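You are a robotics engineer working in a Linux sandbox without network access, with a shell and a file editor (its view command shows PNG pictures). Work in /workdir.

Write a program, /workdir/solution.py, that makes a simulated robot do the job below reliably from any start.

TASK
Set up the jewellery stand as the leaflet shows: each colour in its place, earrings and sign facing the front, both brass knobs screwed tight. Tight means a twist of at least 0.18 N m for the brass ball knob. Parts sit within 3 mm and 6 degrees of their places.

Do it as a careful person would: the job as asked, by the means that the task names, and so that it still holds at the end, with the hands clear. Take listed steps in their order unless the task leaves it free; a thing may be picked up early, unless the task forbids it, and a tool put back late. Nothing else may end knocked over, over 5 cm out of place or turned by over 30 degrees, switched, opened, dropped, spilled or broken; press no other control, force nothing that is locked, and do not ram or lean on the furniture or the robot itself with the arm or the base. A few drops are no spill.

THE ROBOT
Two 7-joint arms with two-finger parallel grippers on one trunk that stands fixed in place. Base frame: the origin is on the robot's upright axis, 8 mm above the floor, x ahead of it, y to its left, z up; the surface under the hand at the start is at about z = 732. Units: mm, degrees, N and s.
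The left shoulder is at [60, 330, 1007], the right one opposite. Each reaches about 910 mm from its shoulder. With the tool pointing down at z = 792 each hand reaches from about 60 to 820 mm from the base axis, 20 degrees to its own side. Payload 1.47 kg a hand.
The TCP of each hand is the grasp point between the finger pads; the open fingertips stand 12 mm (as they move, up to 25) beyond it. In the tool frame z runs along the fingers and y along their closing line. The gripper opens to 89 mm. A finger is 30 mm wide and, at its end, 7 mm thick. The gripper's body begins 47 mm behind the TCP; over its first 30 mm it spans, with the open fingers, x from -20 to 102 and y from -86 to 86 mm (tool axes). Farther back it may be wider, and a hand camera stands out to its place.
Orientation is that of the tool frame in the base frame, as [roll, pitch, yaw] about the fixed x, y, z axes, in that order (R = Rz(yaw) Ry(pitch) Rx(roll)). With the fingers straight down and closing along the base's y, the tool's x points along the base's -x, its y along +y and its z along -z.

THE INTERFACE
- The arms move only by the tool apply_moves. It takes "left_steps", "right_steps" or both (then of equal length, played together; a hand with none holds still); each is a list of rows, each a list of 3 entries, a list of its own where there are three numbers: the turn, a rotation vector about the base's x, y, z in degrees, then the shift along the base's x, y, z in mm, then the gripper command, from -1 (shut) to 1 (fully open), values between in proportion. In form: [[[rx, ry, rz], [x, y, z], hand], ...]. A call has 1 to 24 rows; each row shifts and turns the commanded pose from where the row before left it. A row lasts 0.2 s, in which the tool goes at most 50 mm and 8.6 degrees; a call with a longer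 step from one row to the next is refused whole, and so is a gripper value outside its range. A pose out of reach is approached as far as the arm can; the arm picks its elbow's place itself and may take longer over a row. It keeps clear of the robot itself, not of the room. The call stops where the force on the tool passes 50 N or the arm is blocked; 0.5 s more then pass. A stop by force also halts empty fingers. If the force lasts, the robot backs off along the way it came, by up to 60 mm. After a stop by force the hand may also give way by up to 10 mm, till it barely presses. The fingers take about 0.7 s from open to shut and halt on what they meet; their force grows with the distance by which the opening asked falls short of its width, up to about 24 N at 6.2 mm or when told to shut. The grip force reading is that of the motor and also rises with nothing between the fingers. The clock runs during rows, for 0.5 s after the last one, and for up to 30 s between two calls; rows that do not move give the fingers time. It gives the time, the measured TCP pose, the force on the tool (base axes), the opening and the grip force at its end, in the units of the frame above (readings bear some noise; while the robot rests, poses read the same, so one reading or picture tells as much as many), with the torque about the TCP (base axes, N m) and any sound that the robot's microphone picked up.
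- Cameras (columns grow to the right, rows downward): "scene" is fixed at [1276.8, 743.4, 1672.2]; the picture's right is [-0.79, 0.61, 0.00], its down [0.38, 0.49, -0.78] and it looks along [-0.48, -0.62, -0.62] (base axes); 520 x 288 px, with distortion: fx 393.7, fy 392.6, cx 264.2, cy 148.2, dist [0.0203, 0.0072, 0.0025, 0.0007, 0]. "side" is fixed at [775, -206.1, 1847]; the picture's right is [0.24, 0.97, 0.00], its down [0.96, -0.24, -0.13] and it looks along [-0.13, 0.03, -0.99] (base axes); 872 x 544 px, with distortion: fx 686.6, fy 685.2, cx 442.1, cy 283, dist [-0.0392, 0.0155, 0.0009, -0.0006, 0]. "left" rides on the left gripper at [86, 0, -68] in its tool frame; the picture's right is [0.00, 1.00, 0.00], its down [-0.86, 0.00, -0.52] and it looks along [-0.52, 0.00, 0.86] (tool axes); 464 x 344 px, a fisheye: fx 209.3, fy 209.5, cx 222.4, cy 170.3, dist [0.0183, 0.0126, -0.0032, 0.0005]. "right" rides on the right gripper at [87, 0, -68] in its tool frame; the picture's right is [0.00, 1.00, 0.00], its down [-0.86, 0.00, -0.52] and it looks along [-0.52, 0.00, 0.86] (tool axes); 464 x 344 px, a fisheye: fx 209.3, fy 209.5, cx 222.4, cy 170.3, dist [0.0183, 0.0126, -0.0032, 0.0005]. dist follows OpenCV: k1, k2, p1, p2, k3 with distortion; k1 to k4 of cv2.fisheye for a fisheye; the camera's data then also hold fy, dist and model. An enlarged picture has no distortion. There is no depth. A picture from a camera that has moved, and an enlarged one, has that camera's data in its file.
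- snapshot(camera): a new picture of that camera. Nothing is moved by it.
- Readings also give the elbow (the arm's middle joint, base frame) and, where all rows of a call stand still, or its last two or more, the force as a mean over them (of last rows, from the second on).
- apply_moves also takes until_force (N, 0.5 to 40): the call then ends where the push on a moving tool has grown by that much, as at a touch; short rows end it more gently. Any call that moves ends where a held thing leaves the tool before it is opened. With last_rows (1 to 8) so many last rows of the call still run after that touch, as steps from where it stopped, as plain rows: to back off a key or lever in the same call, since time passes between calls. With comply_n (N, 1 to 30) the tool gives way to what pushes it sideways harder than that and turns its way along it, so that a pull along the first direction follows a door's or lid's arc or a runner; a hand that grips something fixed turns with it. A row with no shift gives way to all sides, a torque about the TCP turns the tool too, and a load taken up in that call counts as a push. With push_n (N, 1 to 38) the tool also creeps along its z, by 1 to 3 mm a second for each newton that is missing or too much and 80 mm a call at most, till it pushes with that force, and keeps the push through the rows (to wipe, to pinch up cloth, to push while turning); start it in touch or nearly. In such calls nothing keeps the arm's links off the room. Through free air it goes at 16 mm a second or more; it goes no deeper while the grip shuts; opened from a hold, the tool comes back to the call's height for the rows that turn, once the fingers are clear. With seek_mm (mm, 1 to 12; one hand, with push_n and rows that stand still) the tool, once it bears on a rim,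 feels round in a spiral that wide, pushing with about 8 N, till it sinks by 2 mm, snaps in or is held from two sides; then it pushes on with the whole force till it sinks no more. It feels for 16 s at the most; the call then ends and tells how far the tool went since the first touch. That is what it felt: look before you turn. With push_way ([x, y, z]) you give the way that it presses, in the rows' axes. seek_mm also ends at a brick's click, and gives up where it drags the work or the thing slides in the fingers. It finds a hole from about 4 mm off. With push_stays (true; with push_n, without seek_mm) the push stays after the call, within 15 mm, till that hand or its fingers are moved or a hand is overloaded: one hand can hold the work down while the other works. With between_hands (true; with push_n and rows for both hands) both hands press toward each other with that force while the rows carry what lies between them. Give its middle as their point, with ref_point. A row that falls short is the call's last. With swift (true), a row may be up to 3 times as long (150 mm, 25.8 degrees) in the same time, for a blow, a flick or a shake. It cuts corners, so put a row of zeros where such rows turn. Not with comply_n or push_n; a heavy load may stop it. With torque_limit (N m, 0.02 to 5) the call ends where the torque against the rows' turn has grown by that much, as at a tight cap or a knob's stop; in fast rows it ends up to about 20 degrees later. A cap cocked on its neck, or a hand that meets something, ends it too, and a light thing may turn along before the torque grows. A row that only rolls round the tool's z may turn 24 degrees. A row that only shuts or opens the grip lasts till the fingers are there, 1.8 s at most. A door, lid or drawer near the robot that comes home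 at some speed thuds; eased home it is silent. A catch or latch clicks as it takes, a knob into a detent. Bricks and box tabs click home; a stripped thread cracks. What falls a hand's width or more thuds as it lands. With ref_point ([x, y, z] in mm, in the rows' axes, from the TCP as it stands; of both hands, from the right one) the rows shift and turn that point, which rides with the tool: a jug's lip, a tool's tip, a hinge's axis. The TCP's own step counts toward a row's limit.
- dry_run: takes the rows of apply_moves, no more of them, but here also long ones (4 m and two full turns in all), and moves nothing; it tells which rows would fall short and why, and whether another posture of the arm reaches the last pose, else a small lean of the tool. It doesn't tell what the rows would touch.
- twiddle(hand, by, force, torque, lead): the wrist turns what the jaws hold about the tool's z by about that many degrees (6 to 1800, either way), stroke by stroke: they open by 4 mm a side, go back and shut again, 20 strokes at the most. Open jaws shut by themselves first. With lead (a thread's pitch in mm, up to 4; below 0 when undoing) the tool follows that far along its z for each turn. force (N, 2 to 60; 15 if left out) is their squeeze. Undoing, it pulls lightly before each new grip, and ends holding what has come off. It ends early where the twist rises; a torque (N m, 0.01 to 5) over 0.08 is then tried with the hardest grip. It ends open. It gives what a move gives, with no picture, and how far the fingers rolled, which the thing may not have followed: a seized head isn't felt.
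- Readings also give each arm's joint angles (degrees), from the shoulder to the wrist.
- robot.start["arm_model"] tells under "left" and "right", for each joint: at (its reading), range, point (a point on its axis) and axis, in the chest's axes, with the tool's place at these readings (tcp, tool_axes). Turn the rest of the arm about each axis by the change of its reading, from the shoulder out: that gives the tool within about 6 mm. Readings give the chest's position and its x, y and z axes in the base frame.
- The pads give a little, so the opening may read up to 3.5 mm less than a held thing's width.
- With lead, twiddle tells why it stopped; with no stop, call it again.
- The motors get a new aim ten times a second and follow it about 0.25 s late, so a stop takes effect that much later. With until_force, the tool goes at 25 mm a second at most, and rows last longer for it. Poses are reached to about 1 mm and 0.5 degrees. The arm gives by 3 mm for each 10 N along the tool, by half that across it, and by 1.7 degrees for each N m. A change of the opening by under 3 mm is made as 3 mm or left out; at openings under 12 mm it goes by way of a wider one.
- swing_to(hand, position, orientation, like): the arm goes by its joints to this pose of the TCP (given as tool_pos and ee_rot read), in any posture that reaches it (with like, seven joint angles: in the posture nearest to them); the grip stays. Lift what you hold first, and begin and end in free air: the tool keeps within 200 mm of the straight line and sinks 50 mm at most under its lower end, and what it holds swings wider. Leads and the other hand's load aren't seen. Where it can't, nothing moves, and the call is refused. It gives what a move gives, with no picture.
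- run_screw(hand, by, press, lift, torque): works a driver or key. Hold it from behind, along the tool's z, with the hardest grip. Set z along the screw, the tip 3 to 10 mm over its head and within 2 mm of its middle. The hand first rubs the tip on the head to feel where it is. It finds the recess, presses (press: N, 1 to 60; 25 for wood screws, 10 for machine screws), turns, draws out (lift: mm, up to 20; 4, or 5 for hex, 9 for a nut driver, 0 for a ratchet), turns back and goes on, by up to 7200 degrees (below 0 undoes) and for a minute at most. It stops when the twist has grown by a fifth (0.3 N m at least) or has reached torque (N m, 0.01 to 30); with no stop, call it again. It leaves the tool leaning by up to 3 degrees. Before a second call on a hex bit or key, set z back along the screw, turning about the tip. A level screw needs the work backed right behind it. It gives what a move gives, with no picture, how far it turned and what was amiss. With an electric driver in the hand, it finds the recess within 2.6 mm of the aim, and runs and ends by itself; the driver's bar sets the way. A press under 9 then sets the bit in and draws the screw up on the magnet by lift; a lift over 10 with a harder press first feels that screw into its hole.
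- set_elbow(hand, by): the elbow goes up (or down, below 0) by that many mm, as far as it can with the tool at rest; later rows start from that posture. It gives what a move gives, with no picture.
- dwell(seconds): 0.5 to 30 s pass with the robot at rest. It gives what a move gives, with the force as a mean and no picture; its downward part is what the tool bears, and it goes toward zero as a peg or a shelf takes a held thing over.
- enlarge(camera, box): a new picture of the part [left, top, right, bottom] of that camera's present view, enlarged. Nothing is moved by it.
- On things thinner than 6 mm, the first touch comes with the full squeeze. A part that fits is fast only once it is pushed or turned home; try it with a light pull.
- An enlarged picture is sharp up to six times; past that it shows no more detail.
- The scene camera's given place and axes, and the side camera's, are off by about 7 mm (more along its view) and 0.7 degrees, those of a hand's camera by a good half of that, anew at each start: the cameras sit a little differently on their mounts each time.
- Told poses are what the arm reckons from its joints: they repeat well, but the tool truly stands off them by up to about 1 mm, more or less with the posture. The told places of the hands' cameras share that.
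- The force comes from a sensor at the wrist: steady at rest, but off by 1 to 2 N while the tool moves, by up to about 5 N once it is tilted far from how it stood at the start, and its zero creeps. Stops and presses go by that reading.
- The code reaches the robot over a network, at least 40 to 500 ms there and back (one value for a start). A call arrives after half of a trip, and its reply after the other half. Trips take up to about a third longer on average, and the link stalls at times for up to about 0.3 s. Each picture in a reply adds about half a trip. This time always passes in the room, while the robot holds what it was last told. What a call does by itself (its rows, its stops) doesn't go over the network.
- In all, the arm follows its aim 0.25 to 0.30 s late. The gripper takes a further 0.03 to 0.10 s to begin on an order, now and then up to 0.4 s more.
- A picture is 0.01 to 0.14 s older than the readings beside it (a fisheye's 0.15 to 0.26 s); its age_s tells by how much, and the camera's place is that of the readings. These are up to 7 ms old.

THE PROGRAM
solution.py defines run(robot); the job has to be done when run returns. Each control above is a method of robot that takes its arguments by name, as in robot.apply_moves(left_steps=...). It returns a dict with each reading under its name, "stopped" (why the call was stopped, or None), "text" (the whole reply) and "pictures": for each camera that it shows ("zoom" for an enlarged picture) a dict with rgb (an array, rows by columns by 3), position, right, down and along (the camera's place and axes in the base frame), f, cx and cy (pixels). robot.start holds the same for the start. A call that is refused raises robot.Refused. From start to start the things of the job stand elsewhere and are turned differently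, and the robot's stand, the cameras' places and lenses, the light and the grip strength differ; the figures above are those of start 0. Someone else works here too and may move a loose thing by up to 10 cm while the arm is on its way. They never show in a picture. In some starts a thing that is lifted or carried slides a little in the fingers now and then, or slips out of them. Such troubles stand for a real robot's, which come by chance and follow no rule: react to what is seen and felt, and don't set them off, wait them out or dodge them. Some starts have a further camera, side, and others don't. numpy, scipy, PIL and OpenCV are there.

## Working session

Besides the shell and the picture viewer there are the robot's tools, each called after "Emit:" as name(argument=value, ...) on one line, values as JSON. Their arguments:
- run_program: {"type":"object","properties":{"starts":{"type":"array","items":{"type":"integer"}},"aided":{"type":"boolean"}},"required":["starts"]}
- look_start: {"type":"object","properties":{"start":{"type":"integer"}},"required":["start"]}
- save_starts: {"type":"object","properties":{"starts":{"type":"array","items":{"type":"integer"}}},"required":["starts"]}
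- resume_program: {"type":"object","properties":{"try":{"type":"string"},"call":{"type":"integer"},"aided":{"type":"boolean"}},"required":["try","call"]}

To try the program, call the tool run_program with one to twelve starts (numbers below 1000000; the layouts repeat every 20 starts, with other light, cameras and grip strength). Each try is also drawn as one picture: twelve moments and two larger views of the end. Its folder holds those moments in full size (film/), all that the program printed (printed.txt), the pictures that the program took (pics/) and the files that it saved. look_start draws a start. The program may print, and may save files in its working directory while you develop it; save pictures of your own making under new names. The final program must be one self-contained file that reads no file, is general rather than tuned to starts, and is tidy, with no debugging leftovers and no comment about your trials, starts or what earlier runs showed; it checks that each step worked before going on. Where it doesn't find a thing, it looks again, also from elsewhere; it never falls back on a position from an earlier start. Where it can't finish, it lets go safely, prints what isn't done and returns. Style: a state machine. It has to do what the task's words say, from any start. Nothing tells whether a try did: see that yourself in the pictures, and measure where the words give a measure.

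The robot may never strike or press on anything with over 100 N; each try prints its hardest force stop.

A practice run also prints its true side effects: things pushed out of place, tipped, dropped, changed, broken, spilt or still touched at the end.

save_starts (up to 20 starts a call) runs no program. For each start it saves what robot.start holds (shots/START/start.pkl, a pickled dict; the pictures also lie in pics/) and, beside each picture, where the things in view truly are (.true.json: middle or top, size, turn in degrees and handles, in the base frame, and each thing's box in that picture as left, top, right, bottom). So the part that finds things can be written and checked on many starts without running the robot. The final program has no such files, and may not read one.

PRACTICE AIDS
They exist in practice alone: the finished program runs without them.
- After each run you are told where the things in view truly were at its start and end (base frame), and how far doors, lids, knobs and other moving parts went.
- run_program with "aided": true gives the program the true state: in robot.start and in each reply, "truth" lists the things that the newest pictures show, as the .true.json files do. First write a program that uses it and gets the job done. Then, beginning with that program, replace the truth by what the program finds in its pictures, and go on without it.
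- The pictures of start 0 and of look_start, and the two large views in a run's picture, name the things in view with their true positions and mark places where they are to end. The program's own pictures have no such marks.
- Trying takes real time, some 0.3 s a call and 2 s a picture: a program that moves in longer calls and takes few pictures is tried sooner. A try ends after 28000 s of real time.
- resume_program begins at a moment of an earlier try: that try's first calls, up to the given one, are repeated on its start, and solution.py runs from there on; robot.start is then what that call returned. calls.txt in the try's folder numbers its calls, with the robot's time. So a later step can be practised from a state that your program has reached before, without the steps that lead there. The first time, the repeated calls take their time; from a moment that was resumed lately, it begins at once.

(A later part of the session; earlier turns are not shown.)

```bash
cd /workdir; for s in 100 101 103; do echo == $s; grep -v "   fit\|regrip\|press" runs/049_start$s/log.txt | cut -c1-190; done
```

```text
== 100
48 survey_post0 737.5138260318092 [665.5 -88.2 749.5] [ 1.3 -2.2 -0.7  0.2 -0.4 -0.2  0.4 -0.2  0.1] [-4.8 -0.   4.8 -0.3  0.3 -0.4 -0.4  0.2 -0. ] 81s
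55 locate_card0 pink card [589.5 332.8 774.4] tilt 2 [-0.3  0.4  0. ] 3s
55 plan_card0 left cost 4.5 GRASP goal lean 25/25 tilt 0 18 18 1s
62 grasp_card0 2.4 24.4 [ 0.2 -0.1  0. ] 0s
64 carry_card0 SETBACK DROP
64 recover_card0 0s
86 locate_card0 pink card [730.7  28.8 765.9] tilt 79 [14.7 80.5  1.3] 30s
86 plan_card0 left cost 13.7 GRASP [481.1 366.5 745.8] lean 11/0 tilt 90 66 66 8s
95 grasp_card0 49.9 27.4 [-0.1  0.  -0.3] 0s
99 set_down_card0 0s
106 locate_card0 pink card [482.  398.5 742.2] tilt 90 [-0.4  0.   0. ] 8s
106 plan_card0 left cost 27.8 GRASP goal lean 49/41 tilt 0 66 66 2s
113 grasp_card0 49.9 27.8 [0.5 0.1 0.1] 0s
120 seat_card0 RELEASE [ 0.5 -0.2 -0.4  0.1 -0.6  0.2] [-0.2 -0.3  5.8] 0s
123 verify_card0 False [-0.  0. -0.] [ 0. -0.  0.] lean -0.0 [('pink', 1), ('blue', 1), ('yell', 1)] 0s
131 locate_card0 pink card [ 663.1 -163.5  780.5] tilt 1 [-1.2 -1.1  0.3] 3s
139 locate_card1 blue card [583.5 156.9 774.4] tilt 2 [-0.   0.1  0. ] 3s
139 plan_card1 right cost 1.1 GRASP goal lean 7/7 tilt 0 18 18 0s
150 grasp_card1 2.4 24.9 [0.5 0.  0.3] 0s
152 carry_card1 SETBACK DROP
153 recover_card1 0s
169 locate_card1 blue card [670.5  40.3 766.2] tilt 90 [-19.2  92.7   8.2] 25s
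169 plan_card1 left cost 13.4 GRASP [496.2 135.5 745.8] lean 0/0 tilt 90 80 80 8s
180 grasp_card1 64.0 28.1 [-0.2  0.3 -0.9] 0s
185 set_down_card1 0s
193 locate_card1 blue card [475.  158.9 742.2] tilt 90 [0.7 0.  0. ] 10s
193 plan_card1 right cost 28.7 GRASP goal lean 49/41 tilt 0 66 66 2s
204 grasp_card1 49.9 27.6 [ 0.5  0.9 -0.3] 0s
210 seat_card1 RELEASE [-0.3  0.2 -0.4 -0.1 -0.9 -0.5] [-0.4  1.3  4.9] 0s
213 verify_card1 False [0. 0. 0.] [ 0. -0. -0.] lean 0.0 [('pink', 1), ('blue', 6), ('yell', 1)] 0s
222 locate_card1 blue card [667.2 -88.8 780. ] tilt 6 [-2.  -0.2 -0.3] 3s
229 locate_card2 yellow card [586.3 244.8 774.4] tilt 2 [-0.9 -0.   0. ] 3s
229 plan_card2 left cost 1.2 GRASP goal lean 7/7 tilt 0 18 18 0s
236 grasp_card2 2.4 24.4 [ 0.   0.2 -0.8] 0s
238 carry_card2 SETBACK DROP
238 recover_card2 0s
250 locate_card2 yellow card [635.3 219.  759.5] tilt 75 [-41.6  83.8   1.1] 22s
250 plan_card2 left cost 31.8 GRASP [729.7  15.5 748.5] lean 22/53 tilt 0 66 66 3s
257 grasp_card2 49.9 28.2 [-0.2  0.5 -1.2] 0s
   call 258 apply_moves stopped in row 18 (left hand): the held thing left the tool; the commanded pose is now the measured one []
258 carry_card2 SETBACK the yellow card has slipped out of the fingers
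258 recover_card2 0s
275 locate_card2 yellow card [785.4 241.6 762.5] tilt 90 [ -3.7 105.1  21.5] 73s
275 plan_card2 left cost 32.4 GRASP [495.9 134.2 745.8] lean 59/31 tilt 90 80 80 7s
285 grasp_card2 64.0 27.7 [ 0.7  0.1 -0.9] 0s
290 set_down_card2 0s
297 locate_card2 yellow card [474.2 157.5 742.2] tilt 90 [0.3 0.  0. ] 9s
297 plan_card2 right cost 34.4 GRASP goal lean 49/41 tilt 0 66 66 3s
308 grasp_card2 49.9 27.8 [ 1.1  0.4 -0.1] 0s
314 seat_card2 RELEASE [ 0.1  1.  -0.6 -0.1 -0.4 -0.3] [-1.4  0.9  5. ] 0s
317 verify_card2 False [-0.  0.  0.] [0. 0. 0.] lean 0.0 [('pink', 1), ('blue', 6), ('yell', 0)] 1s
323 locate_card2 yellow card [667.  -13.7 780.5] tilt 0 [-1.8  0.4 -0.7] 2s
330 locate_sign0 black sign [647.7 327.2 768.5] tilt 1 [-0.2 -0.6  0. ] 3s
330 plan_sign0 left cost 1.5 GRASP goal lean 13/13 tilt 0 74 74 0s
337 grasp_sign0 58.0 27.7 [ 0.1 -0.1 -1. ] 0s
339 carry_sign0 SETBACK DROP
339 recover_sign0 0s
407 locate_sign0 black sign [732.5 -64.8 759.8] tilt 90 [  -2.7 -182.8    6.1] 310s
407 plan_sign0 SETBACK no grip takes the black sign to its place for now
407 recover_sign0 0s
414 locate_sign0 black sign [732.5 -64.9 759.9] tilt 90 [ 0.  -0.1  0.1] 24s
414 plan_sign0 SETBACK no grip takes the black sign to its place for now
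414 recover_sign0 0s
421 locate_sign0 black sign [735.2 -56.3 759.6] tilt 90 [ 2.7  8.6 -0.4] 23s
421 plan_sign0 right cost 18.6 GRASP [455.4 139.3 739. ] lean 23/31 tilt 90 68 68 4s
428 grasp_sign0 SETBACK the fingers have not shut on the black sign
429 recover_sign0 0s
467 locate_sign0 black sign [733.8 -65.1 758.4] tilt 90 [-1.  -9.3 -1. ] 136s
467 plan_sign0 SETBACK the black sign is taking many moves
467 recover_sign0 0s
471 locate_sign0 black sign [733.9 -64.5 759.6] tilt 90 [0.1 0.6 1.1] 19s
471 plan_sign0 SETBACK no grip takes the black sign to its place for now
471 recover_sign0 0s
== 101
48 survey_post0 744.4634662248129 [708.5  43.  756.5] [-0.8 -5.9  1.8 -0.5 -0.5 -0.2  0.1  1.4  0.5] [ 3.6  0.7 -4.  -0.4  0.   0.3 -0.1 -1.4 -0.5] 81s
55 locate_card0 pink card [574.5 464.  781.4] tilt 1 [0.  0.8 0. ] 3s
55 plan_card0 left cost 2.9 GRASP goal lean 19/19 tilt 0 18 18 1s
62 grasp_card0 2.5 24.8 [-0.2  0.3 -0.4] 0s
64 carry_card0 SETBACK DROP
64 recover_card0 0s
73 locate_card0 pink card [687.6 374.5 775.1] tilt 76 [-41.7  80.1   9.2] 27s
73 plan_card0 left cost 13.4 GRASP [469.3 454.2 752.7] lean 14/0 tilt 90 66 66 6s
80 grasp_card0 50.0 28.0 [0.  0.5 0.1] 0s
84 set_down_card0 0s
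91 locate_card0 pink card [463.9 486.  749.2] tilt 90 [0.5 0.4 0. ] 8s
91 plan_card0 left cost 24.6 GRASP goal lean 49/41 tilt 0 66 66 2s
98 grasp_card0 50.0 27.7 [0.1 0.  0. ] 0s
104 seat_card0 RELEASE [-0.3 -0.4 -0.5 -0.  -0.4 -0.1] [-0.6  0.5  5.8] 0s
107 verify_card0 False [-0.  0.  0.] [ 0. -0.  0.] lean 0.0 [('pink', 6), ('blue', 1), ('yell', 1)] 1s
113 locate_card0 pink card [723.7 -29.4 786.9] tilt 6 [-1.9 -0.1 -0.1] 2s
117 locate_card1 blue card [598.9 289.3 781.3] tilt 2 [-0.3  0.2  0. ] 2s
117 plan_card1 left cost 1.3 GRASP goal lean 7/7 tilt 0 18 18 0s
124 grasp_card1 2.5 24.5 [0.  0.1 0.1] 0s
126 carry_card1 SETBACK DROP
126 recover_card1 0s
135 locate_card1 blue card [696.6 114.9 786.8] tilt 7 [-14.7  48.7 -13. ] 61s
135 plan_card1 left cost 3.0 GRASP goal lean 7/7 tilt 0 18 18 2s
142 grasp_card1 2.5 24.5 [ 0.1  0.4 -0.5] 0s
147 seat_card1 RELEASE [ 0.9 -0.  -0.2  0.  -0.1 -0.2] [-0.8  0.6  6.6] 0s
150 verify_card1 False [ 0.2 -4.7  4.8] [13.5  0.8  0.6] lean 0.7 [('pink', 6), ('blue', 73), ('yell', 1)] 1s
155 locate_card1 blue card [706.2  42.8 792.7] tilt 98 [  6.1 -35.7  35.8] 33s
155 plan_card1 left cost 11.1 GRASP [690.4 118.  755.5] lean 49/49 tilt 0 18 18 2s
162 grasp_card1 2.5 24.7 [-0.1  0.2 -0.5] 0s
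166 align_card1 1s
175 seat_card1 CARRY [-0.9  1.  36.7 -2.6  0.1  0.2] [-0.2  0.2 -0.4] 0s
184 seat_card1 CARRY [-1.   2.3 36.1 -2.3  0.2 -0.6] [ 0.2  0.6 -0.5] 0s
191 seat_card1 RELEASE [-0.4  3.5 11.7 -3.3 -0.8  0.1] [0.  1.3 5.9] 0s
198 locate_card1 blue card [687.3 116.6 794.6] tilt 18 [ 2.5 -9.3  7.6] 2s
198 plan_card1 left cost 1.7 GRASP goal lean 5/13 tilt 0 18 18 0s
206 grasp_card1 2.5 24.6 [ 0.4  0.1 -0.3] 0s
210 align_card1 0s
216 seat_card1 RELEASE [-0.2  0.6 -3.2 -0.2 -0.   0. ] [-0.7  0.6  6.1] 0s
219 verify_card1 True [ 2.6 -0.5 -1. ] [ 0.2  6.1 -0.1] lean 5.9 [('pink', 6), ('blue', 174), ('yell', 1)] 1s
224 locate_card2 yellow card [587.3 376.7 781.4] tilt 1 [0.1 0.5 0. ] 2s
224 plan_card2 left cost 0.8 GRASP goal lean 0/0 tilt 0 18 18 0s
232 grasp_card2 2.5 24.7 [ 0.7 -0.1 -0.7] 0s
234 carry_card2 SETBACK DROP
234 recover_card2 0s
243 locate_card2 yellow card [649.3 214.9 766.1] tilt 90 [-49.4   5.2   1. ] 20s
243 plan_card2 left cost 26.8 GRASP goal lean 49/41 tilt 0 66 66 2s
250 grasp_card2 50.0 28.0 [ 0.7 -0.2 -0.7] 0s
256 seat_card2 RELEASE [ 0.2  0.1 -0.7  0.4 -0.7  0.3] [0.7 0.6 5.2] 0s
259 verify_card2 False [-0.  0.  0.] [ 0.  0. -0.] lean 0.0 [('pink', 6), ('blue', 174), ('yell', 174)] 1s
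265 locate_card2 yellow card [684.9 116.5 786.8] tilt 6 [ 0.5  1.1 -0.5] 3s
265 plan_card2 left cost 2.9 GRASP goal lean 3/0 tilt 0 18 18 2s
273 grasp_card2 2.5 24.7 [ 0.7  0.5 -0.6] 0s
279 seat_card2 RELEASE [ 1.3  0.1 -1.3 -0.1  0.1 -0. ] [-1.8  1.5  8.4] 0s
282 verify_card2 True [ 2.  -0.4 -0.2] [-1.3  1.1 -0.1] lean 2.6 [('pink', 6), ('blue', 174), ('yell', 178)] 1s
287 locate_sign0 black sign [632.9 469.4 775.5] tilt 2 [0.2 0.8 0. ] 2s
287 plan_sign0 left cost 1.0 GRASP goal lean 6/7 tilt 0 74 74 0s
294 grasp_sign0 58.0 27.6 [ 0.6  0.4 -0.3] 0s
296 carry_sign0 SETBACK DROP
296 recover_sign0 0s
348 locate_sign0 black sign [767.8  90.2 766.4] tilt 90 [  38.5 -187.7    5.8] 261s
348 plan_sign0 SETBACK no grip takes the black sign to its place for now
348 recover_sign0 0s
355 locate_sign0 black sign [769.5  81.4 766.5] tilt 91 [ 1.8 -8.8  0.4] 22s
355 plan_sign0 left cost 22.5 GRASP [444.  442.7 746. ] lean 30/37 tilt 90 68 68 4s
365 grasp_sign0 SETBACK the fingers have not shut on the black sign
366 recover_sign0 0s
371 locate_sign0 black sign [768.   90.8 765.4] tilt 90 [-2.7 10.  -1.3] 5s
371 plan_sign0 SETBACK no grip takes the black sign to its place for now
371 recover_sign0 0s
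375 locate_sign0 black sign [770.3  81.  765.7] tilt 90 [ 2.3 -9.8  0.1] 21s
375 plan_sign0 SETBACK the black sign is taking many moves
375 recover_sign0 0s
379 locate_sign0 black sign [768.3  89.4 766. ] tilt 90 [-2.   8.4  0.2] 5s
379 plan_sign0 SETBACK no grip takes the black sign to its place for now
379 recover_sign0 0s
== 103
48 survey_post0 746.1946328728809 [701.8  23.7 758.2] [-4.3 -0.1  4.   0.   0.1 -0.3  0.1 -0.4  0.1] [ 0.6  0.5 -2.   0.   0.1 -0.1 -0.2  0.4 -0.1] 68s
55 locate_card0 pink card [542.3 437.7 783.1] tilt 1 [ 0.7 -0.3  0. ] 3s
55 plan_card0 left cost 2.9 GRASP goal lean 19/19 tilt 0 18 18 1s
63 grasp_card0 2.3 16.9 [-0.3  0.   0. ] 0s
65 carry_card0 SETBACK DROP
65 recover_card0 0s
78 locate_card0 pink card [704.  276.2 766.7] tilt 101 [-42.2  82.    5.1] 78s
78 plan_card0 left cost 14.9 GRASP [550.5 530.3 754.4] lean 4/7 tilt 90 66 66 7s
83 grasp_card0 SETBACK the fingers have not shut on the pink card
85 recover_card0 0s
90 locate_card0 pink card [692.5 298.6 766.9] tilt 78 [ 20.8  -2.  -12.4] 36s
90 plan_card0 left cost 23.6 GRASP goal lean 37/41 tilt 0 66 66 2s
93 approach_card0 SETBACK the pink card is no longer where it was
93 recover_card0 0s
164 locate_card0 SETBACK the pink card is nowhere to be seen
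164 recover_card0 0s
171 locate_card1 blue card [579.4 265.5 783.1] tilt 2 [1.1 0.7 0. ] 3s
171 plan_card1 left cost 1.1 GRASP goal lean 7/7 tilt 0 18 18 0s
178 grasp_card1 2.3 18.2 [-0.4 -0.8 -0.2] 0s
180 carry_card1 SETBACK DROP
180 recover_card1 0s
189 locate_card1 blue card [623.2 185.1 784.2] tilt 59 [-49.7  72.8  -2.7] 60s
189 plan_card1 right cost 8.1 GRASP goal lean 34/25 tilt 0 18 18 0s
200 grasp_card1 2.3 18.0 [ 0.  -0.3  0. ] 0s
206 seat_card1 RELEASE [ 0.5  0.3 -0.2  0.1 -0.2 -0. ] [-0.3  0.1  5.7] 0s
209 verify_card1 True [-2.9  0.4 -0.4] [-0.1 -6.  -0. ] lean -6.0 [('pink', 90), ('blue', 6), ('yell', 1)] 1s
216 locate_card2 yellow card [561.  351.5 783.1] tilt 2 [-0.8 -0.2  0. ] 3s
216 plan_card2 left cost 0.8 GRASP goal lean 0/0 tilt 0 18 18 0s
223 grasp_card2 2.3 17.9 [-0.4 -0.6  0. ] 0s
225 carry_card2 SETBACK DROP
225 recover_card2 0s
234 locate_card2 yellow card [615.8 335.5 767.4] tilt 84 [-52.3  82.3   5.4] 14s
234 plan_card2 left cost 13.3 GRASP [454.4 270.3 754.4] lean 6/0 tilt 90 66 66 7s
243 grasp_card2 50.4 21.0 [-0.5 -0.6 -0.2] 0s
246 align_card2 0s
   call 250 apply_moves stopped in row 7 (left hand): the force on the tool changed by as much as was asked; the commanded pose now lies on the row's line, as far along as the tool got []
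250 set_down_card2 0s
257 locate_card2 yellow card [470.8 298.4 750.9] tilt 90 [-0.2  0.8  0. ] 8s
257 plan_card2 left cost 26.4 GRASP goal lean 49/41 tilt 0 66 60 1s
264 grasp_card2 50.0 20.5 [-0.5 -0.6 -0.3] 0s
270 seat_card2 RELEASE [ 0.2 -0.4 -0.7  0.2 -0.8  0.2] [-0.1 -0.2  4.8] 0s
273 verify_card2 False [-0. -0. -0.] [-0.  0.  0.] lean -0.0 [('pink', 90), ('blue', 6), ('yell', 6)] 0s
279 locate_card2 yellow card [687.   96.5 788.7] tilt 6 [-0.9 -0.3 -0.1] 2s
287 locate_card0 pink card [692.2 299.  766.8] tilt 78  68s
287 plan_card0 left cost 26.7 GRASP goal lean 37/41 tilt 0 66 60 4s
   call 291 apply_moves stopped in row 9 (left hand): the force on the tool changed by as much as was asked; the commanded pose now lies on the row's line, as far along as the tool got []
291 grasp_card0 SETBACK the fingers have met something on their way down
292 recover_card0 0s
297 locate_card0 pink card [693.1 299.6 766.9] tilt 78 [-0.6  1.   0.5] 29s
297 plan_card0 SETBACK the pink card is taking many moves
297 recover_card0 0s
301 locate_sign0 black sign [600.6 447.3 777.2] tilt 1 [1.3 0.5 0. ] 2s
301 plan_sign0 left cost 1.0 GRASP goal lean 7/7 tilt 0 74 74 0s
311 grasp_sign0 58.0 20.5 [-0.7 -0.5 -0.1] 0s
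313 carry_sign0 SETBACK DROP
313 recover_sign0 0s
326 locate_sign0 black sign [643.2 420.1 768.3] tilt 95 [-73.8  88.2   8.4] 77s
326 plan_sign0 left cost 14.2 GRASP [566.8 585.6 747.7] lean 5/7 tilt 90 74 74 4s
333 grasp_sign0 58.0 20.9 [-0.7 -0.7  0.1] 0s
337 set_down_sign0 0s
344 locate_sign0 black sign [589.8 572.5 747.7] tilt 90 [0.8 0.5 0. ] 5s
344 plan_sign0 left cost 33.9 GRASP [599.9 448.2 751.2] lean 31/59 tilt 0 74 74 1s
354 grasp_sign0 58.0 20.7 [-0.3 -0.5  0.2] 0s
360 seat_sign0 RELEASE [ 0.3  0.5 -0.4  0.1 -0.3 -0.1] [-1.2 -0.8  5.3] 0s
367 locate_sign0 black sign [598.8 448.2 777.2] tilt 1 [-1.9 -0.5  0. ] 2s
367 plan_sign0 left cost 1.0 GRASP goal lean 6/7 tilt 0 74 74 0s
374 grasp_sign0 58.0 20.8 [-0.6 -0.5  0.4] 0s
379 seat_sign0 RELEASE [ 0.4 -0.6 -0.   0.1 -0.  -0.2] [-1.1 -1.5  5.4] 0s
382 verify_sign0 True [-0.8 -0.3 -1. ] [ 0.1  1.1 -0.3] lean -0.3 [('pink', 90), ('blue', 6), ('yell', 6)] 0s
```

```bash
cd /workdir; cat mo.py; ls runs/049_start101/o01[3-5]* runs/049_start101/o02[0-8]*; python3 mo.py 4 400 'runs/049_start101/o01[2-5]*'
```

```text
from tools import *
import sys
fs=[f for a in sys.argv[3:] for f in sorted(glob.glob(a))]
ims=[]
for f in fs:
    im=cv2.imread(f);z=int(sys.argv[2]);im=cv2.resize(im,(z,int(z*im.shape[0]/im.shape[1])),interpolation=cv2.INTER_AREA)
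    cv2.putText(im,f.split('/')[-1][:-4],(2,12),0,.45,(255,0,0),1);ims.append(im)
montage(ims,int(sys.argv[1]),'v/a.png')
runs/049_start101/o0131_locate_card1.png
runs/049_start101/o0133_locate_card1.png
runs/049_start101/o0135_locate_card1.png
runs/049_start101/o0138_approach_card1.png
runs/049_start101/o0144_align_card1.png
runs/049_start101/o0145_align_card1.png
runs/049_start101/o0150_verify_card1.png
runs/049_start101/o0153_locate_card1.png
runs/049_start101/o0155_locate_card1.png
runs/049_start101/o0158_approach_card1.png
runs/049_start101/o0202_approach_card1.png
runs/049_start101/o0209_align_card1.png
runs/049_start101/o0210_align_card1.png
runs/049_start101/o0212_align_card1.png
runs/049_start101/o0213_align_card1.png
runs/049_start101/o0219_verify_card1.png
runs/049_start101/o0222_locate_card2.png
runs/049_start101/o0224_locate_card2.png
runs/049_start101/o0228_approach_card2.png
runs/049_start101/o0237_locate_card2.png
runs/049_start101/o0239_locate_card2.png
runs/049_start101/o0241_locate_card2.png
runs/049_start101/o0243_locate_card2.png
runs/049_start101/o0246_approach_card2.png
runs/049_start101/o0253_align_card2.png
runs/049_start101/o0254_align_card2.png
runs/049_start101/o0259_verify_card2.png
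runs/049_start101/o0263_locate_card2.png
runs/049_start101/o0265_locate_card2.png
runs/049_start101/o0269_approach_card2.png
runs/049_start101/o0276_align_card2.png
runs/049_start101/o0277_align_card2.png
runs/049_start101/o0282_verify_card2.png
runs/049_start101/o0285_locate_sign0.png
runs/049_start101/o0287_locate_sign0.png
```

View /workdir/v/a.png

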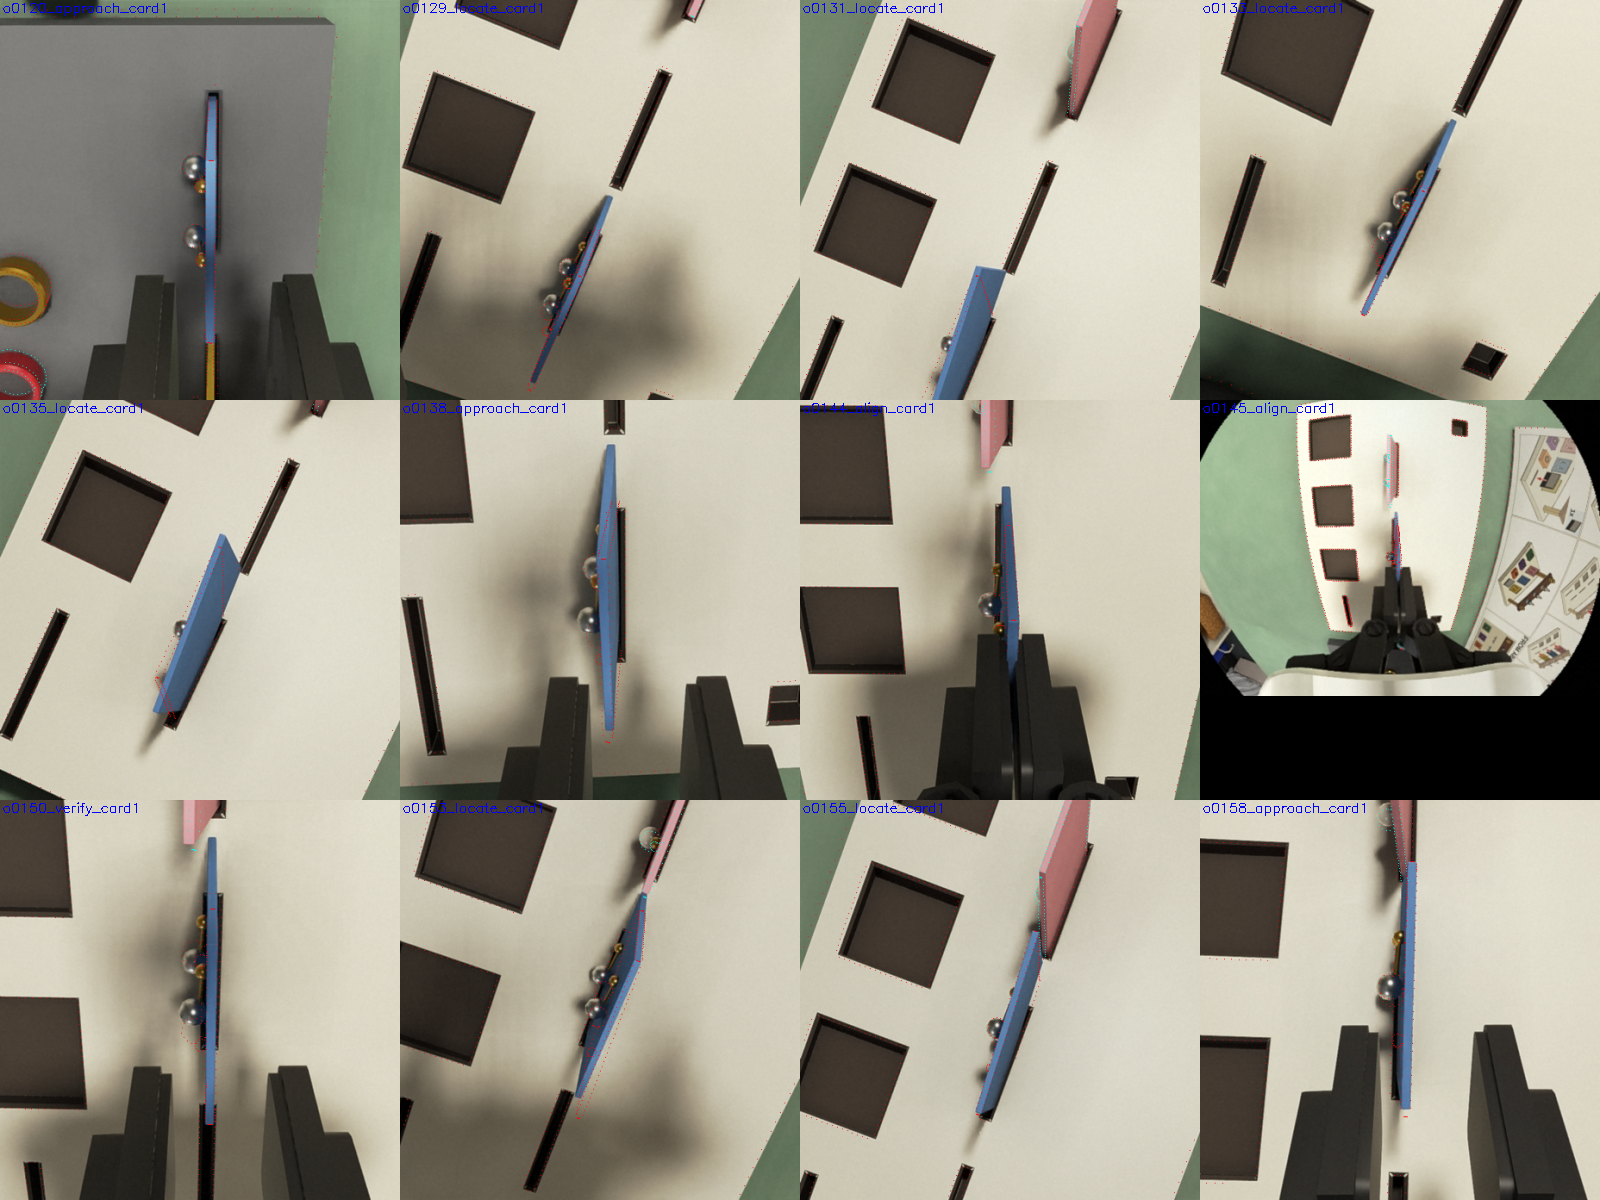

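```bash
cd /workdir; python3 mo.py 4 400 'runs/049_start101/o024[13]*' 'runs/049_start101/o026[35]*' 'runs/049_start103/o007[0-9]*' 'runs/049_start103/o00[89]*'  'runs/049_start103/o018[79]*'; for s in 105 107 110; do echo == $s; grep -v "   fit\|regrip\|press" runs/049_start$s/log.txt | cut -c1-170 | grep -v "recover\|grasp_.*\]\|set_down" ; done
```

```text
== 105
48 survey_post0 739.900284967218 [654.1 -15.9 751.9] [ 0.4  3.8  4.9  0.1 -0.1 -0.1  0.6  0.4  0.2] [ 6.9 -2.7 -8.8 -0.2 -0.3 -0.  -0.6 -0.4 -0.2] 79s
55 locate_card0 pink card [621.  417.  776.8] tilt 1 [ 0.8 -0.3  0. ] 3s
55 plan_card0 left cost 2.0 GRASP goal lean 13/13 tilt 0 18 18 1s
65 carry_card0 SETBACK DROP
78 locate_card0 pink card [703.6 296.7 767.8] tilt 82 [-17.2  88.6  10.4] 12s
78 plan_card0 left cost 13.5 GRASP [600.3 483.8 748.2] lean 10/0 tilt 90 66 66 8s
96 locate_card0 pink card [604.7 515.8 745.2] tilt 88 [-0.3  0.3 -0.2] 7s
96 plan_card0 left cost 31.8 GRASP [727.7  81.2 750.9] lean 42/47 tilt 0 66 66 2s
   call 112 apply_moves stopped in row 5 (left hand): the arm was blocked; the commanded pose is now the measured one []
112 seat_card0 SETBACK the left arm was stopped: stopped in row 5 (left hand): the arm was blocked; the commanded pose is now the measured one
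124 locate_card0 pink card [604.2 513.2 744.6] tilt 90 [ 0.4 -2.7  0.2] 8s
124 plan_card0 left cost 32.5 GRASP [728.3  81.3 750.9] lean 37/53 tilt 0 66 66 2s
   call 135 set_elbow stopped (left hand): the arm was blocked (hand on something outside); the commanded pose is now the measured one []
   call 138 apply_moves stopped in row 4 (left hand): the arm was blocked; the commanded pose is now the measured one []
138 seat_card0 SETBACK the left arm was stopped: stopped in row 4 (left hand): the arm was blocked; the commanded pose is now the measured one
153 locate_card0 pink card [604.6 512.8 745.4] tilt 89 [-0.2 -0.4 -0. ] 9s
153 plan_card0 SETBACK the pink card is taking many moves
157 locate_card0 pink card [603.9 512.8 744.6] tilt 90 [-0.2  0.   0. ] 8s
157 plan_card0 left cost 32.5 GRASP [728.4  81.1 750.9] lean 37/53 tilt 0 66 66 2s
170 seat_card0 RELEASE [ 0.7  0.4  0.2 -0.7 -0.5 -0.2] [-0.8  0.3  6.1] 0s
177 locate_card0 pink card [727.3  81.7 783. ] tilt 9 [0.8 0.2 0.1] 2s
177 plan_card0 left cost 4.6 GRASP goal lean 14/13 tilt 0 18 18 2s
189 seat_card0 RELEASE [ 0.5 -0.4 -0.3  0.1  0.1  0.1] [-1.   0.7  5.7] 0s
192 verify_card0 True [-2.8  0.1 -0.7] [-0.1 -6.4  0.1] lean -6.0 [('pink', 6), ('blue', 1), ('yell', 1)] 1s
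201 locate_card1 blue card [605.9 241.4 776.7] tilt 2 [-0.7 -0.9  0. ] 3s
201 plan_card1 left cost 1.1 GRASP goal lean 1/0 tilt 0 18 18 0s
210 carry_card1 SETBACK DROP
224 locate_card1 blue card [688.7 103.4 768.6] tilt 90 [-1.2 76.9  8.2] 16s
224 plan_card1 left cost 12.9 GRASP [495.3 467.1 748.2] lean 0/0 tilt 90 66 66 6s
242 locate_card1 blue card [521.7 486.3 744.6] tilt 90 [ 1.  -0.1  0. ] 9s
242 plan_card1 left cost 32.4 GRASP [728.2  81.  750.9] lean 37/53 tilt 0 66 66 2s
   call 255 apply_moves stopped in row 5 (left hand): the arm was blocked; the commanded pose is now the measured one []
255 seat_card1 SETBACK the left arm was stopped: stopped in row 5 (left hand): the arm was blocked; the commanded pose is now the measured one
259 align_card1 0s
274 locate_card1 blue card [524.8 487.7 744.6] tilt 90 [3.2 1.3 0. ] 9s
274 plan_card1 left cost 32.4 GRASP [728.1  81.4 750.9] lean 37/53 tilt 0 66 66 2s
279 grasp_card1 SETBACK the fingers have not shut on the blue card
289 locate_card1 blue card [490.7 447.3 744.6] tilt 90 [-33.6 -41.1   0.1] 15s
289 plan_card1 SETBACK the blue card is taking many moves
293 locate_card1 blue card [490.8 447.4 744.6] tilt 90 [0.1 0.  0. ] 10s
293 plan_card1 left cost 36.4 GRASP [728.1  81.4 750.9] lean 37/53 tilt 0 66 66 2s
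310 seat_card1 CARRY [-1.   1.  36.3 -0.1 -0.5  0.3] [ 0.3  0.3 -0.4] 0s
317 seat_card1 RELEASE [-1.4  0.7  0.9 -2.  -1.7 -0.3] [-0.9  1.3  5.4] 0s
324 locate_card1 blue card [727.4  83.2 783. ] tilt 9 [1.  2.  0.2] 2s
324 plan_card1 left cost 4.1 GRASP goal lean 9/0 tilt 0 18 18 2s
334 align_card1 0s
339 seat_card1 RELEASE [ 1.1 -0.9  0.4  0.5 -0.   0.3] [-0.7  1.4  6. ] 0s
342 verify_card1 True [ 2.6 -0.  -0.9] [-0.   6.  -0.1] lean 5.8 [('pink', 6), ('blue', 6), ('yell', 1)] 1s
351 locate_card2 yellow card [613.8 329.3 776.8] tilt 1 [ 0.9 -0.9  0. ] 3s
351 plan_card2 left cost 1.0 GRASP goal lean 0/0 tilt 0 18 18 0s
361 carry_card2 SETBACK DROP
379 locate_card2 yellow card [695.7 162.1 758.1] tilt 87 [ 5.3 95.9 -3.9] 38s
379 plan_card2 left cost 14.1 GRASP [494.7 467.5 748.2] lean 3/7 tilt 90 80 80 6s
397 locate_card2 yellow card [520.2 487.1 744.6] tilt 90 [0.1 0.1 0. ] 7s
397 plan_card2 left cost 32.4 GRASP [728.1  81.7 750.9] lean 37/53 tilt 0 66 66 2s
   call 407 set_elbow stopped (left hand): the arm was blocked (hand on something outside); the commanded pose is now the measured one []
   call 410 apply_moves stopped in row 3 (left hand): the arm was blocked; the commanded pose is now the measured one []
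410 seat_card2 SETBACK the left arm was stopped: stopped in row 3 (left hand): the arm was blocked; the commanded pose is now the measured one
425 locate_card2 yellow card [520.2 486.9 744.6] tilt 90 [-0.3  0.1 -0. ] 9s
425 plan_card2 left cost 32.4 GRASP [728.1  81.2 750.9] lean 37/53 tilt 0 66 66 2s
438 seat_card2 RELEASE [ 1.4  0.7  0.1 -1.  -1.3 -0.2] [-1.   1.5  6.5] 0s
445 locate_card2 yellow card [726.8  82.1 783.1] tilt 9 [0.5 0.6 0.3] 2s
445 plan_card2 SETBACK the yellow card is taking many moves
449 locate_card2 yellow card [727.1  81.7 783.1] tilt 9 [ 0.4 -0.4  0. ] 2s
449 plan_card2 left cost 3.8 GRASP goal lean 9/0 tilt 0 18 18 2s
465 seat_card2 RELEASE [-0.1 -0.8 -0.1  0.2  0.2  0.3] [-0.2 -0.7  6.4] 0s
468 verify_card2 True [ 2.6  0.1 -0.2] [ 0.1  5.8 -0. ] lean 5.7 [('pink', 6), ('blue', 6), ('yell', 6)] 1s
477 locate_sign0 black sign [679.3 409.8 770.9] tilt 0 [0.7 0.6 0. ] 3s
477 plan_sign0 left cost 1.0 GRASP goal lean 7/7 tilt 0 74 74 0s
486 carry_sign0 SETBACK DROP
491 locate_sign0 black sign [728.7 117.1 792.5] tilt 168 [-7.3 17.2 54.1] 24s
491 plan_sign0 SETBACK no grip takes the black sign to its place for now
495 locate_sign0 black sign [724.3 119.1 790. ] tilt 179 [ 0.4  1.4 -2. ] 21s
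495 plan_sign0 SETBACK no grip takes the black sign to its place for now
499 locate_sign0 black sign [724.4 119.1 790.1] tilt 179 [ 0.1 -0.2  0.1] 21s
499 plan_sign0 SETBACK no grip takes the black sign to its place for now
503 locate_sign0 black sign [724.2 119.3 790. ] tilt 179 [-0.2  0.3 -0.1] 22s
503 plan_sign0 SETBACK the black sign is taking many moves
507 locate_sign0 black sign [724.3 119.1 790.1] tilt 179 [ 0.  -0.2  0.1] 22s
507 plan_sign0 SETBACK no grip takes the black sign to its place for now
== 107
48 survey_post0 747.0415752751792 [686.3  -4.  759. ] [-6.5 -0.6  8.   0.2  0.2 -0.3  0.1  0.   0.4] [ 0.7  0.2 -1.9  0.4 -0.1  0.1 -0.1 -0.1 -0.5] 70s
55 locate_card0 pink card [616.1 418.3 784. ] tilt 1 [-0.1 -1.   0. ] 3s
55 plan_card0 left cost 3.2 GRASP goal lean 19/19 tilt 0 18 18 1s
65 carry_card0 SETBACK DROP
81 locate_card0 pink card [671.6 366.5 773.9] tilt 89 [-46.5  79.1  13. ] 38s
81 plan_card0 left cost 17.4 GRASP [502.6 333.4 755.3] lean 23/7 tilt 90 70 80 9s
99 locate_card0 pink card [504.3 365.4 751.8] tilt 90 [ 0.1  0.  -0. ] 9s
99 plan_card0 left cost 25.0 GRASP goal lean 49/41 tilt 0 66 66 2s
113 seat_card0 RELEASE [ 0.4 -0.3 -0.3  0.1 -1.  -0.1] [-1.7  1.7  5.9] 0s
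116 verify_card0 False [ 0.  0. -0.] [-0.  0.  0.] lean -0.0 [('pink', 0), ('blue', 1), ('yell', 1)] 0s
126 locate_card0 pink card [681.6 -79.9 790. ] tilt 0 [-1.6 -0.3 -0.5] 3s
130 locate_card1 blue card [618.8 243.  784. ] tilt 1 [ 0.9 -0.5  0. ] 3s
130 plan_card1 left cost 1.6 GRASP goal lean 7/7 tilt 0 18 18 0s
139 carry_card1 SETBACK DROP
151 locate_card1 blue card [711.3 122.3 775.8] tilt 90 [-8.  85.8  8.2] 25s
151 plan_card1 left cost 13.2 GRASP [505.5 372.7 755.3] lean 0/0 tilt 90 66 66 7s
169 locate_card1 blue card [507.3 405.4 751.8] tilt 90 [0.1 0.7 0. ] 7s
169 plan_card1 left cost 26.3 GRASP goal lean 49/41 tilt 0 66 66 2s
182 seat_card1 RELEASE [ 0.6 -0.6 -0.4  0.  -0.8 -0.1] [-1.5  0.9  5.9] 0s
185 verify_card1 False [ 0.  0. -0.] [ 0. -0. -0.] lean 0.0 [('pink', 6), ('blue', 3), ('yell', 1)] 1s
191 locate_card1 blue card [684.3  -4.9 790.2] tilt 3 [-0.7 -0.4 -0.7] 3s
195 locate_card2 yellow card [617.3 330.5 783.9] tilt 2 [ 1.3 -0.9  0. ] 3s
195 plan_card2 left cost 1.0 GRASP goal lean 0/0 tilt 0 18 18 0s
205 carry_card2 SETBACK DROP
214 locate_card2 yellow card [694.5 169.1 765.9] tilt 85 [-14.5  99.6  -4.6] 15s
214 plan_card2 left cost 13.7 GRASP [485.4 428.5 755.3] lean 5/7 tilt 90 80 80 6s
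235 locate_card2 yellow card [507.1 405.1 751.8] tilt 90 [0.1 0.2 0. ] 8s
235 plan_card2 left cost 28.2 GRASP goal lean 49/41 tilt 0 66 60 1s
250 seat_card2 RELEASE [ 0.  -0.2 -0.7 -0.1 -0.8 -0. ] [-1.5 -0.1  5.5] 0s
253 verify_card2 False [ 0. -0.  0.] [ 0. -0.  0.] lean 0.0 [('pink', 6), ('blue', 6), ('yell', 6)] 1s
259 locate_card2 yellow card [692.   69.5 789.5] tilt 6 [-2.2 -0.8 -0.8] 2s
263 locate_sign0 black sign [672.7 417.6 778. ] tilt 5 [0.5 0.4 0. ] 2s
263 plan_sign0 left cost 1.7 GRASP goal lean 12/7 tilt 0 74 74 0s
272 carry_sign0 SETBACK DROP
309 locate_sign0 black sign [678.7 269.4 763.6] tilt 84 [-90.9  36.9  -2.4] 244s
309 plan_sign0 left cost 33.5 GRASP [674.2 417.9 752. ] lean 25/59 tilt 0 74 74 1s
323 align_sign0 0s
333 seat_sign0 CARRY [-0.6  0.  40.2  0.   0.3  0. ] [-0.6  0.1  0. ] 0s
342 seat_sign0 CARRY [-1.4 -0.4 40.3  0.2  0.1  0.1] [-0.6  0.5  0.2] 0s
349 seat_sign0 RELEASE [-0.9  1.2 15.9 -0.4 -0.1  0.1] [-0.5  1.   5.4] 0s
360 locate_sign0 black sign [673.5 416.7 764.5] tilt 90 [-27.6  -1.4  12.5] 23s
360 plan_sign0 left cost 12.9 GRASP [552.3 497.1 748.5] lean 0/0 tilt 90 74 74 4s
380 locate_sign0 black sign [552.9 523.6 748.5] tilt 90 [ 2.  52.5  0. ] 5s
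380 plan_sign0 left cost 35.2 GRASP [675.1 417.2 752. ] lean 37/53 tilt 0 74 74 1s
395 seat_sign0 RELEASE [-0.   0.4  1.1 -0.7 -1.1 -0. ] [-2.5  0.4  5.9] 0s
403 locate_sign0 black sign [675.1 416.8 778. ] tilt 0 [-0.4 -0.2  0. ] 2s
403 plan_sign0 SETBACK the black sign is taking many moves
407 locate_sign0 black sign [675.5 416.5 778. ] tilt 2 [ 1.6 -0.7  0. ] 2s
407 plan_sign0 left cost 6.0 GRASP goal lean 17/19 tilt 0 74 74 0s
420 seat_sign0 RELEASE [ 1.  -0.2 -0.6 -0.1  0.  -0.1] [0.2 0.3 5.4] 0s
423 verify_sign0 True [ 0.5 -0.1 -1.2] [ 0.  -0.7 -0.3] lean 0.2 [('pink', 6), ('blue', 6), ('yell', 6)] 0s
== 110
52 survey_post0 737.0319987312477 [669.3 -34.6 749. ] [-2.4  2.8 -0.4 -0.1 -0.3  0.2  0.1 -0.3  0.2] [ 3.1 -4.2 -4.8 -0.4 -0.1 -0.4 -0.1  0.4 -0.2] 70s
59 locate_card0 pink card [550.8 375.8 773.9] tilt 1 [ 0.8 -0.7  0. ] 3s
59 plan_card0 left cost 2.9 GRASP goal lean 19/19 tilt 0 18 18 1s
69 carry_card0 SETBACK DROP
82 locate_card0 pink card [675.2 172.1 787.5] tilt 95 [-17.9 132.5  28.8] 68s
82 plan_card0 right cost 11.7 GRASP goal lean 46/49 tilt 0 18 18 2s
100 seat_card0 RELEASE [ 1.8 -2.1 -4.9  1.5  0.3  0.1] [-0.4 -1.9  5. ] 0s
103 verify_card0 False [-0.9  7.  -0.3] [0.6 0.1 0.4] lean -0.8 [('pink', 105), ('blue', 1), ('yell', 1)] 1s
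108 locate_card0 pink card [ 667.  -107.7  780.6] tilt 105 [-1.3 25.4 40.7] 36s
108 plan_card0 right cost 11.6 GRASP goal lean 56/49 tilt 0 18 18 3s
124 seat_card0 RELEASE [ 0.1  0.3  0.3 -0.1  0.3  0.3] [ 0.3 -0.2  6.2] 0s
127 verify_card0 True [ 2.6  0.1 -0.7] [-0.2  6.1 -0. ] lean 5.9 [('pink', 6), ('blue', 1), ('yell', 1)] 1s
134 locate_card1 blue card [562.6 200.2 773.9] tilt 1 [1.3 0.2 0. ] 3s
134 plan_card1 left cost 1.2 GRASP goal lean 7/7 tilt 0 18 18 0s
143 carry_card1 SETBACK DROP
163 locate_card1 blue card [682.7  71.4 765.8] tilt 90 [-14.   93.5   8.2] 25s
163 plan_card1 left cost 13.3 GRASP [653.7 453.6 745.3] lean 0/0 tilt 90 66 66 6s
181 locate_card1 blue card [650.9 486.  741.8] tilt 90 [-0.5  0.5 -0. ] 8s
181 plan_card1 left cost 24.8 GRASP goal lean 49/41 tilt 0 66 66 2s
192 align_card1 0s
201 seat_card1 CARRY [-0.7  0.9 36.4  0.2 -0.6  0.3] [-0.9 -0.3  0.7] 0s
210 seat_card1 CARRY [-0.7  0.5 36.6  0.4 -0.1 -0.3] [-0.8 -0.4  0.9] 0s
217 seat_card1 RELEASE [-0.8 -0.  11.8  0.2 -0.6  0.3] [-1.1  0.1  5.7] 0s
220 verify_card1 False [ 0. -0.  0.] [-0. -0.  0.] lean 0.0 [('pink', 6), ('blue', 90), ('yell', 1)] 1s
230 locate_card1 blue card [698.  -32.4 765.8] tilt 90 [-0.3  0.6 20.9] 21s
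230 plan_card1 right cost 13.7 GRASP [ 488.  -296.3  745.3] lean 7/7 tilt 90 66 66 9s
251 locate_card1 blue card [ 489.6 -328.3  741.8] tilt 90 [-0.6 -0.   0. ] 10s
251 plan_card1 SETBACK the blue card is taking many moves
255 locate_card1 blue card [ 489.4 -328.6  741.8] tilt 90 [-0.2 -0.3 -0. ] 8s
255 plan_card1 right cost 27.6 GRASP goal lean 49/41 tilt 0 66 66 2s
269 seat_card1 RELEASE [-0.3  0.6 -1.   0.1 -1.   0.3] [-0.5 -1.1  6.3] 0s
272 verify_card1 False [-0.  0. -0.] [ 0. -0. -0.] lean -0.0 [('pink', 6), ('blue', 6), ('yell', 1)] 1s
278 locate_card1 blue card [671.3 -33.8 779.5] tilt 6 [-1.6  1.2 -0. ] 3s
285 locate_card2 yellow card [556.3 288.  773.9] tilt 1 [0.  0.3 0. ] 3s
285 plan_card2 left cost 0.8 GRASP goal lean 0/0 tilt 0 18 18 0s
294 carry_card2 SETBACK DROP
303 locate_card2 yellow card [658.4 177.6 760.8] tilt 72 [-28.1  72.1  -7. ] 28s
303 plan_card2 left cost 30.6 GRASP [722.4  74.6 748.1] lean 19/53 tilt 0 66 66 2s
316 seat_card2 RELEASE [ 0.6 -0.1 -0.1 -0.1 -0.3 -0. ] [-0.7 -0.1  5.5] 0s
327 locate_card2 yellow card [727.8  75.5 779.8] tilt 3 [-0.2  0.3 -0.2] 3s
327 plan_card2 left cost 2.1 GRASP goal lean 13/13 tilt 0 18 18 1s
339 seat_card2 RELEASE [ 0.5 -0.7  0.9 -0.1 -0.1 -0.2] [-0.2  0.5  5.1] 0s
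342 verify_card2 True [ 1.1 -0.6 -0.5] [0.4 1.3 0. ] lean 1.8 [('pink', 6), ('blue', 6), ('yell', 1)] 1s
350 locate_sign0 black sign [609.3 377.1 768. ] tilt 1 [0.6 0.6 0. ] 3s
350 plan_sign0 left cost 1.0 GRASP goal lean 6/7 tilt 0 74 74 0s
359 carry_sign0 SETBACK DROP
371 locate_sign0 black sign [759.1 153.9 749.1] tilt 90 [ 21.4 -36.5  -3.8] 44s
371 plan_sign0 left cost 18.7 GRASP [496.8 456.3 738.5] lean 4/25 tilt 90 68 68 3s
377 approach_sign0 SETBACK the black sign is no longer where it was
382 locate_sign0 black sign [759.1 153.8 748.6] tilt 90 [ 0.  -0.1 -0.7] 22s
382 plan_sign0 left cost 20.0 GRASP [422.  269.1 738.5] lean 16/37 tilt 90 68 68 4s
   call 396 apply_moves stopped in row 7 (left hand): the force on the tool changed by as much as was asked; the commanded pose now lies on the row's line, as far along a
403 locate_sign0 black sign [447.9 271.1 738.5] tilt 90 [0.  0.2 0. ] 6s
403 plan_sign0 left cost 34.1 GRASP [608.8 378.  742. ] lean 31/59 tilt 0 74 74 1s
422 seat_sign0 RELEASE [ 0.3  0.1 -0.6 -0.  -0.4 -0.1] [-1.5 -0.4  5.7] 0s
429 locate_sign0 black sign [608.4 378.  768. ] tilt 3 [-2.3  0.   0. ] 2s
429 plan_sign0 SETBACK the black sign is taking many moves
433 locate_sign0 black sign [609.3 377.6 768. ] tilt 1 [ 1.8 -0.3  0. ] 2s
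433 plan_sign0 left cost 1.0 GRASP goal lean 6/7 tilt 0 74 74 0s
446 seat_sign0 RELEASE [-0.2  0.1 -0.3 -0.1 -0.   0. ] [0.3 0.4 6.5] 0s
449 verify_sign0 True [ 0.2  0.4 -1.1] [ 0.1  3.2 -0.1] lean 2.0 [('pink', 6), ('blue', 6), ('yell', 1)] 0s
```

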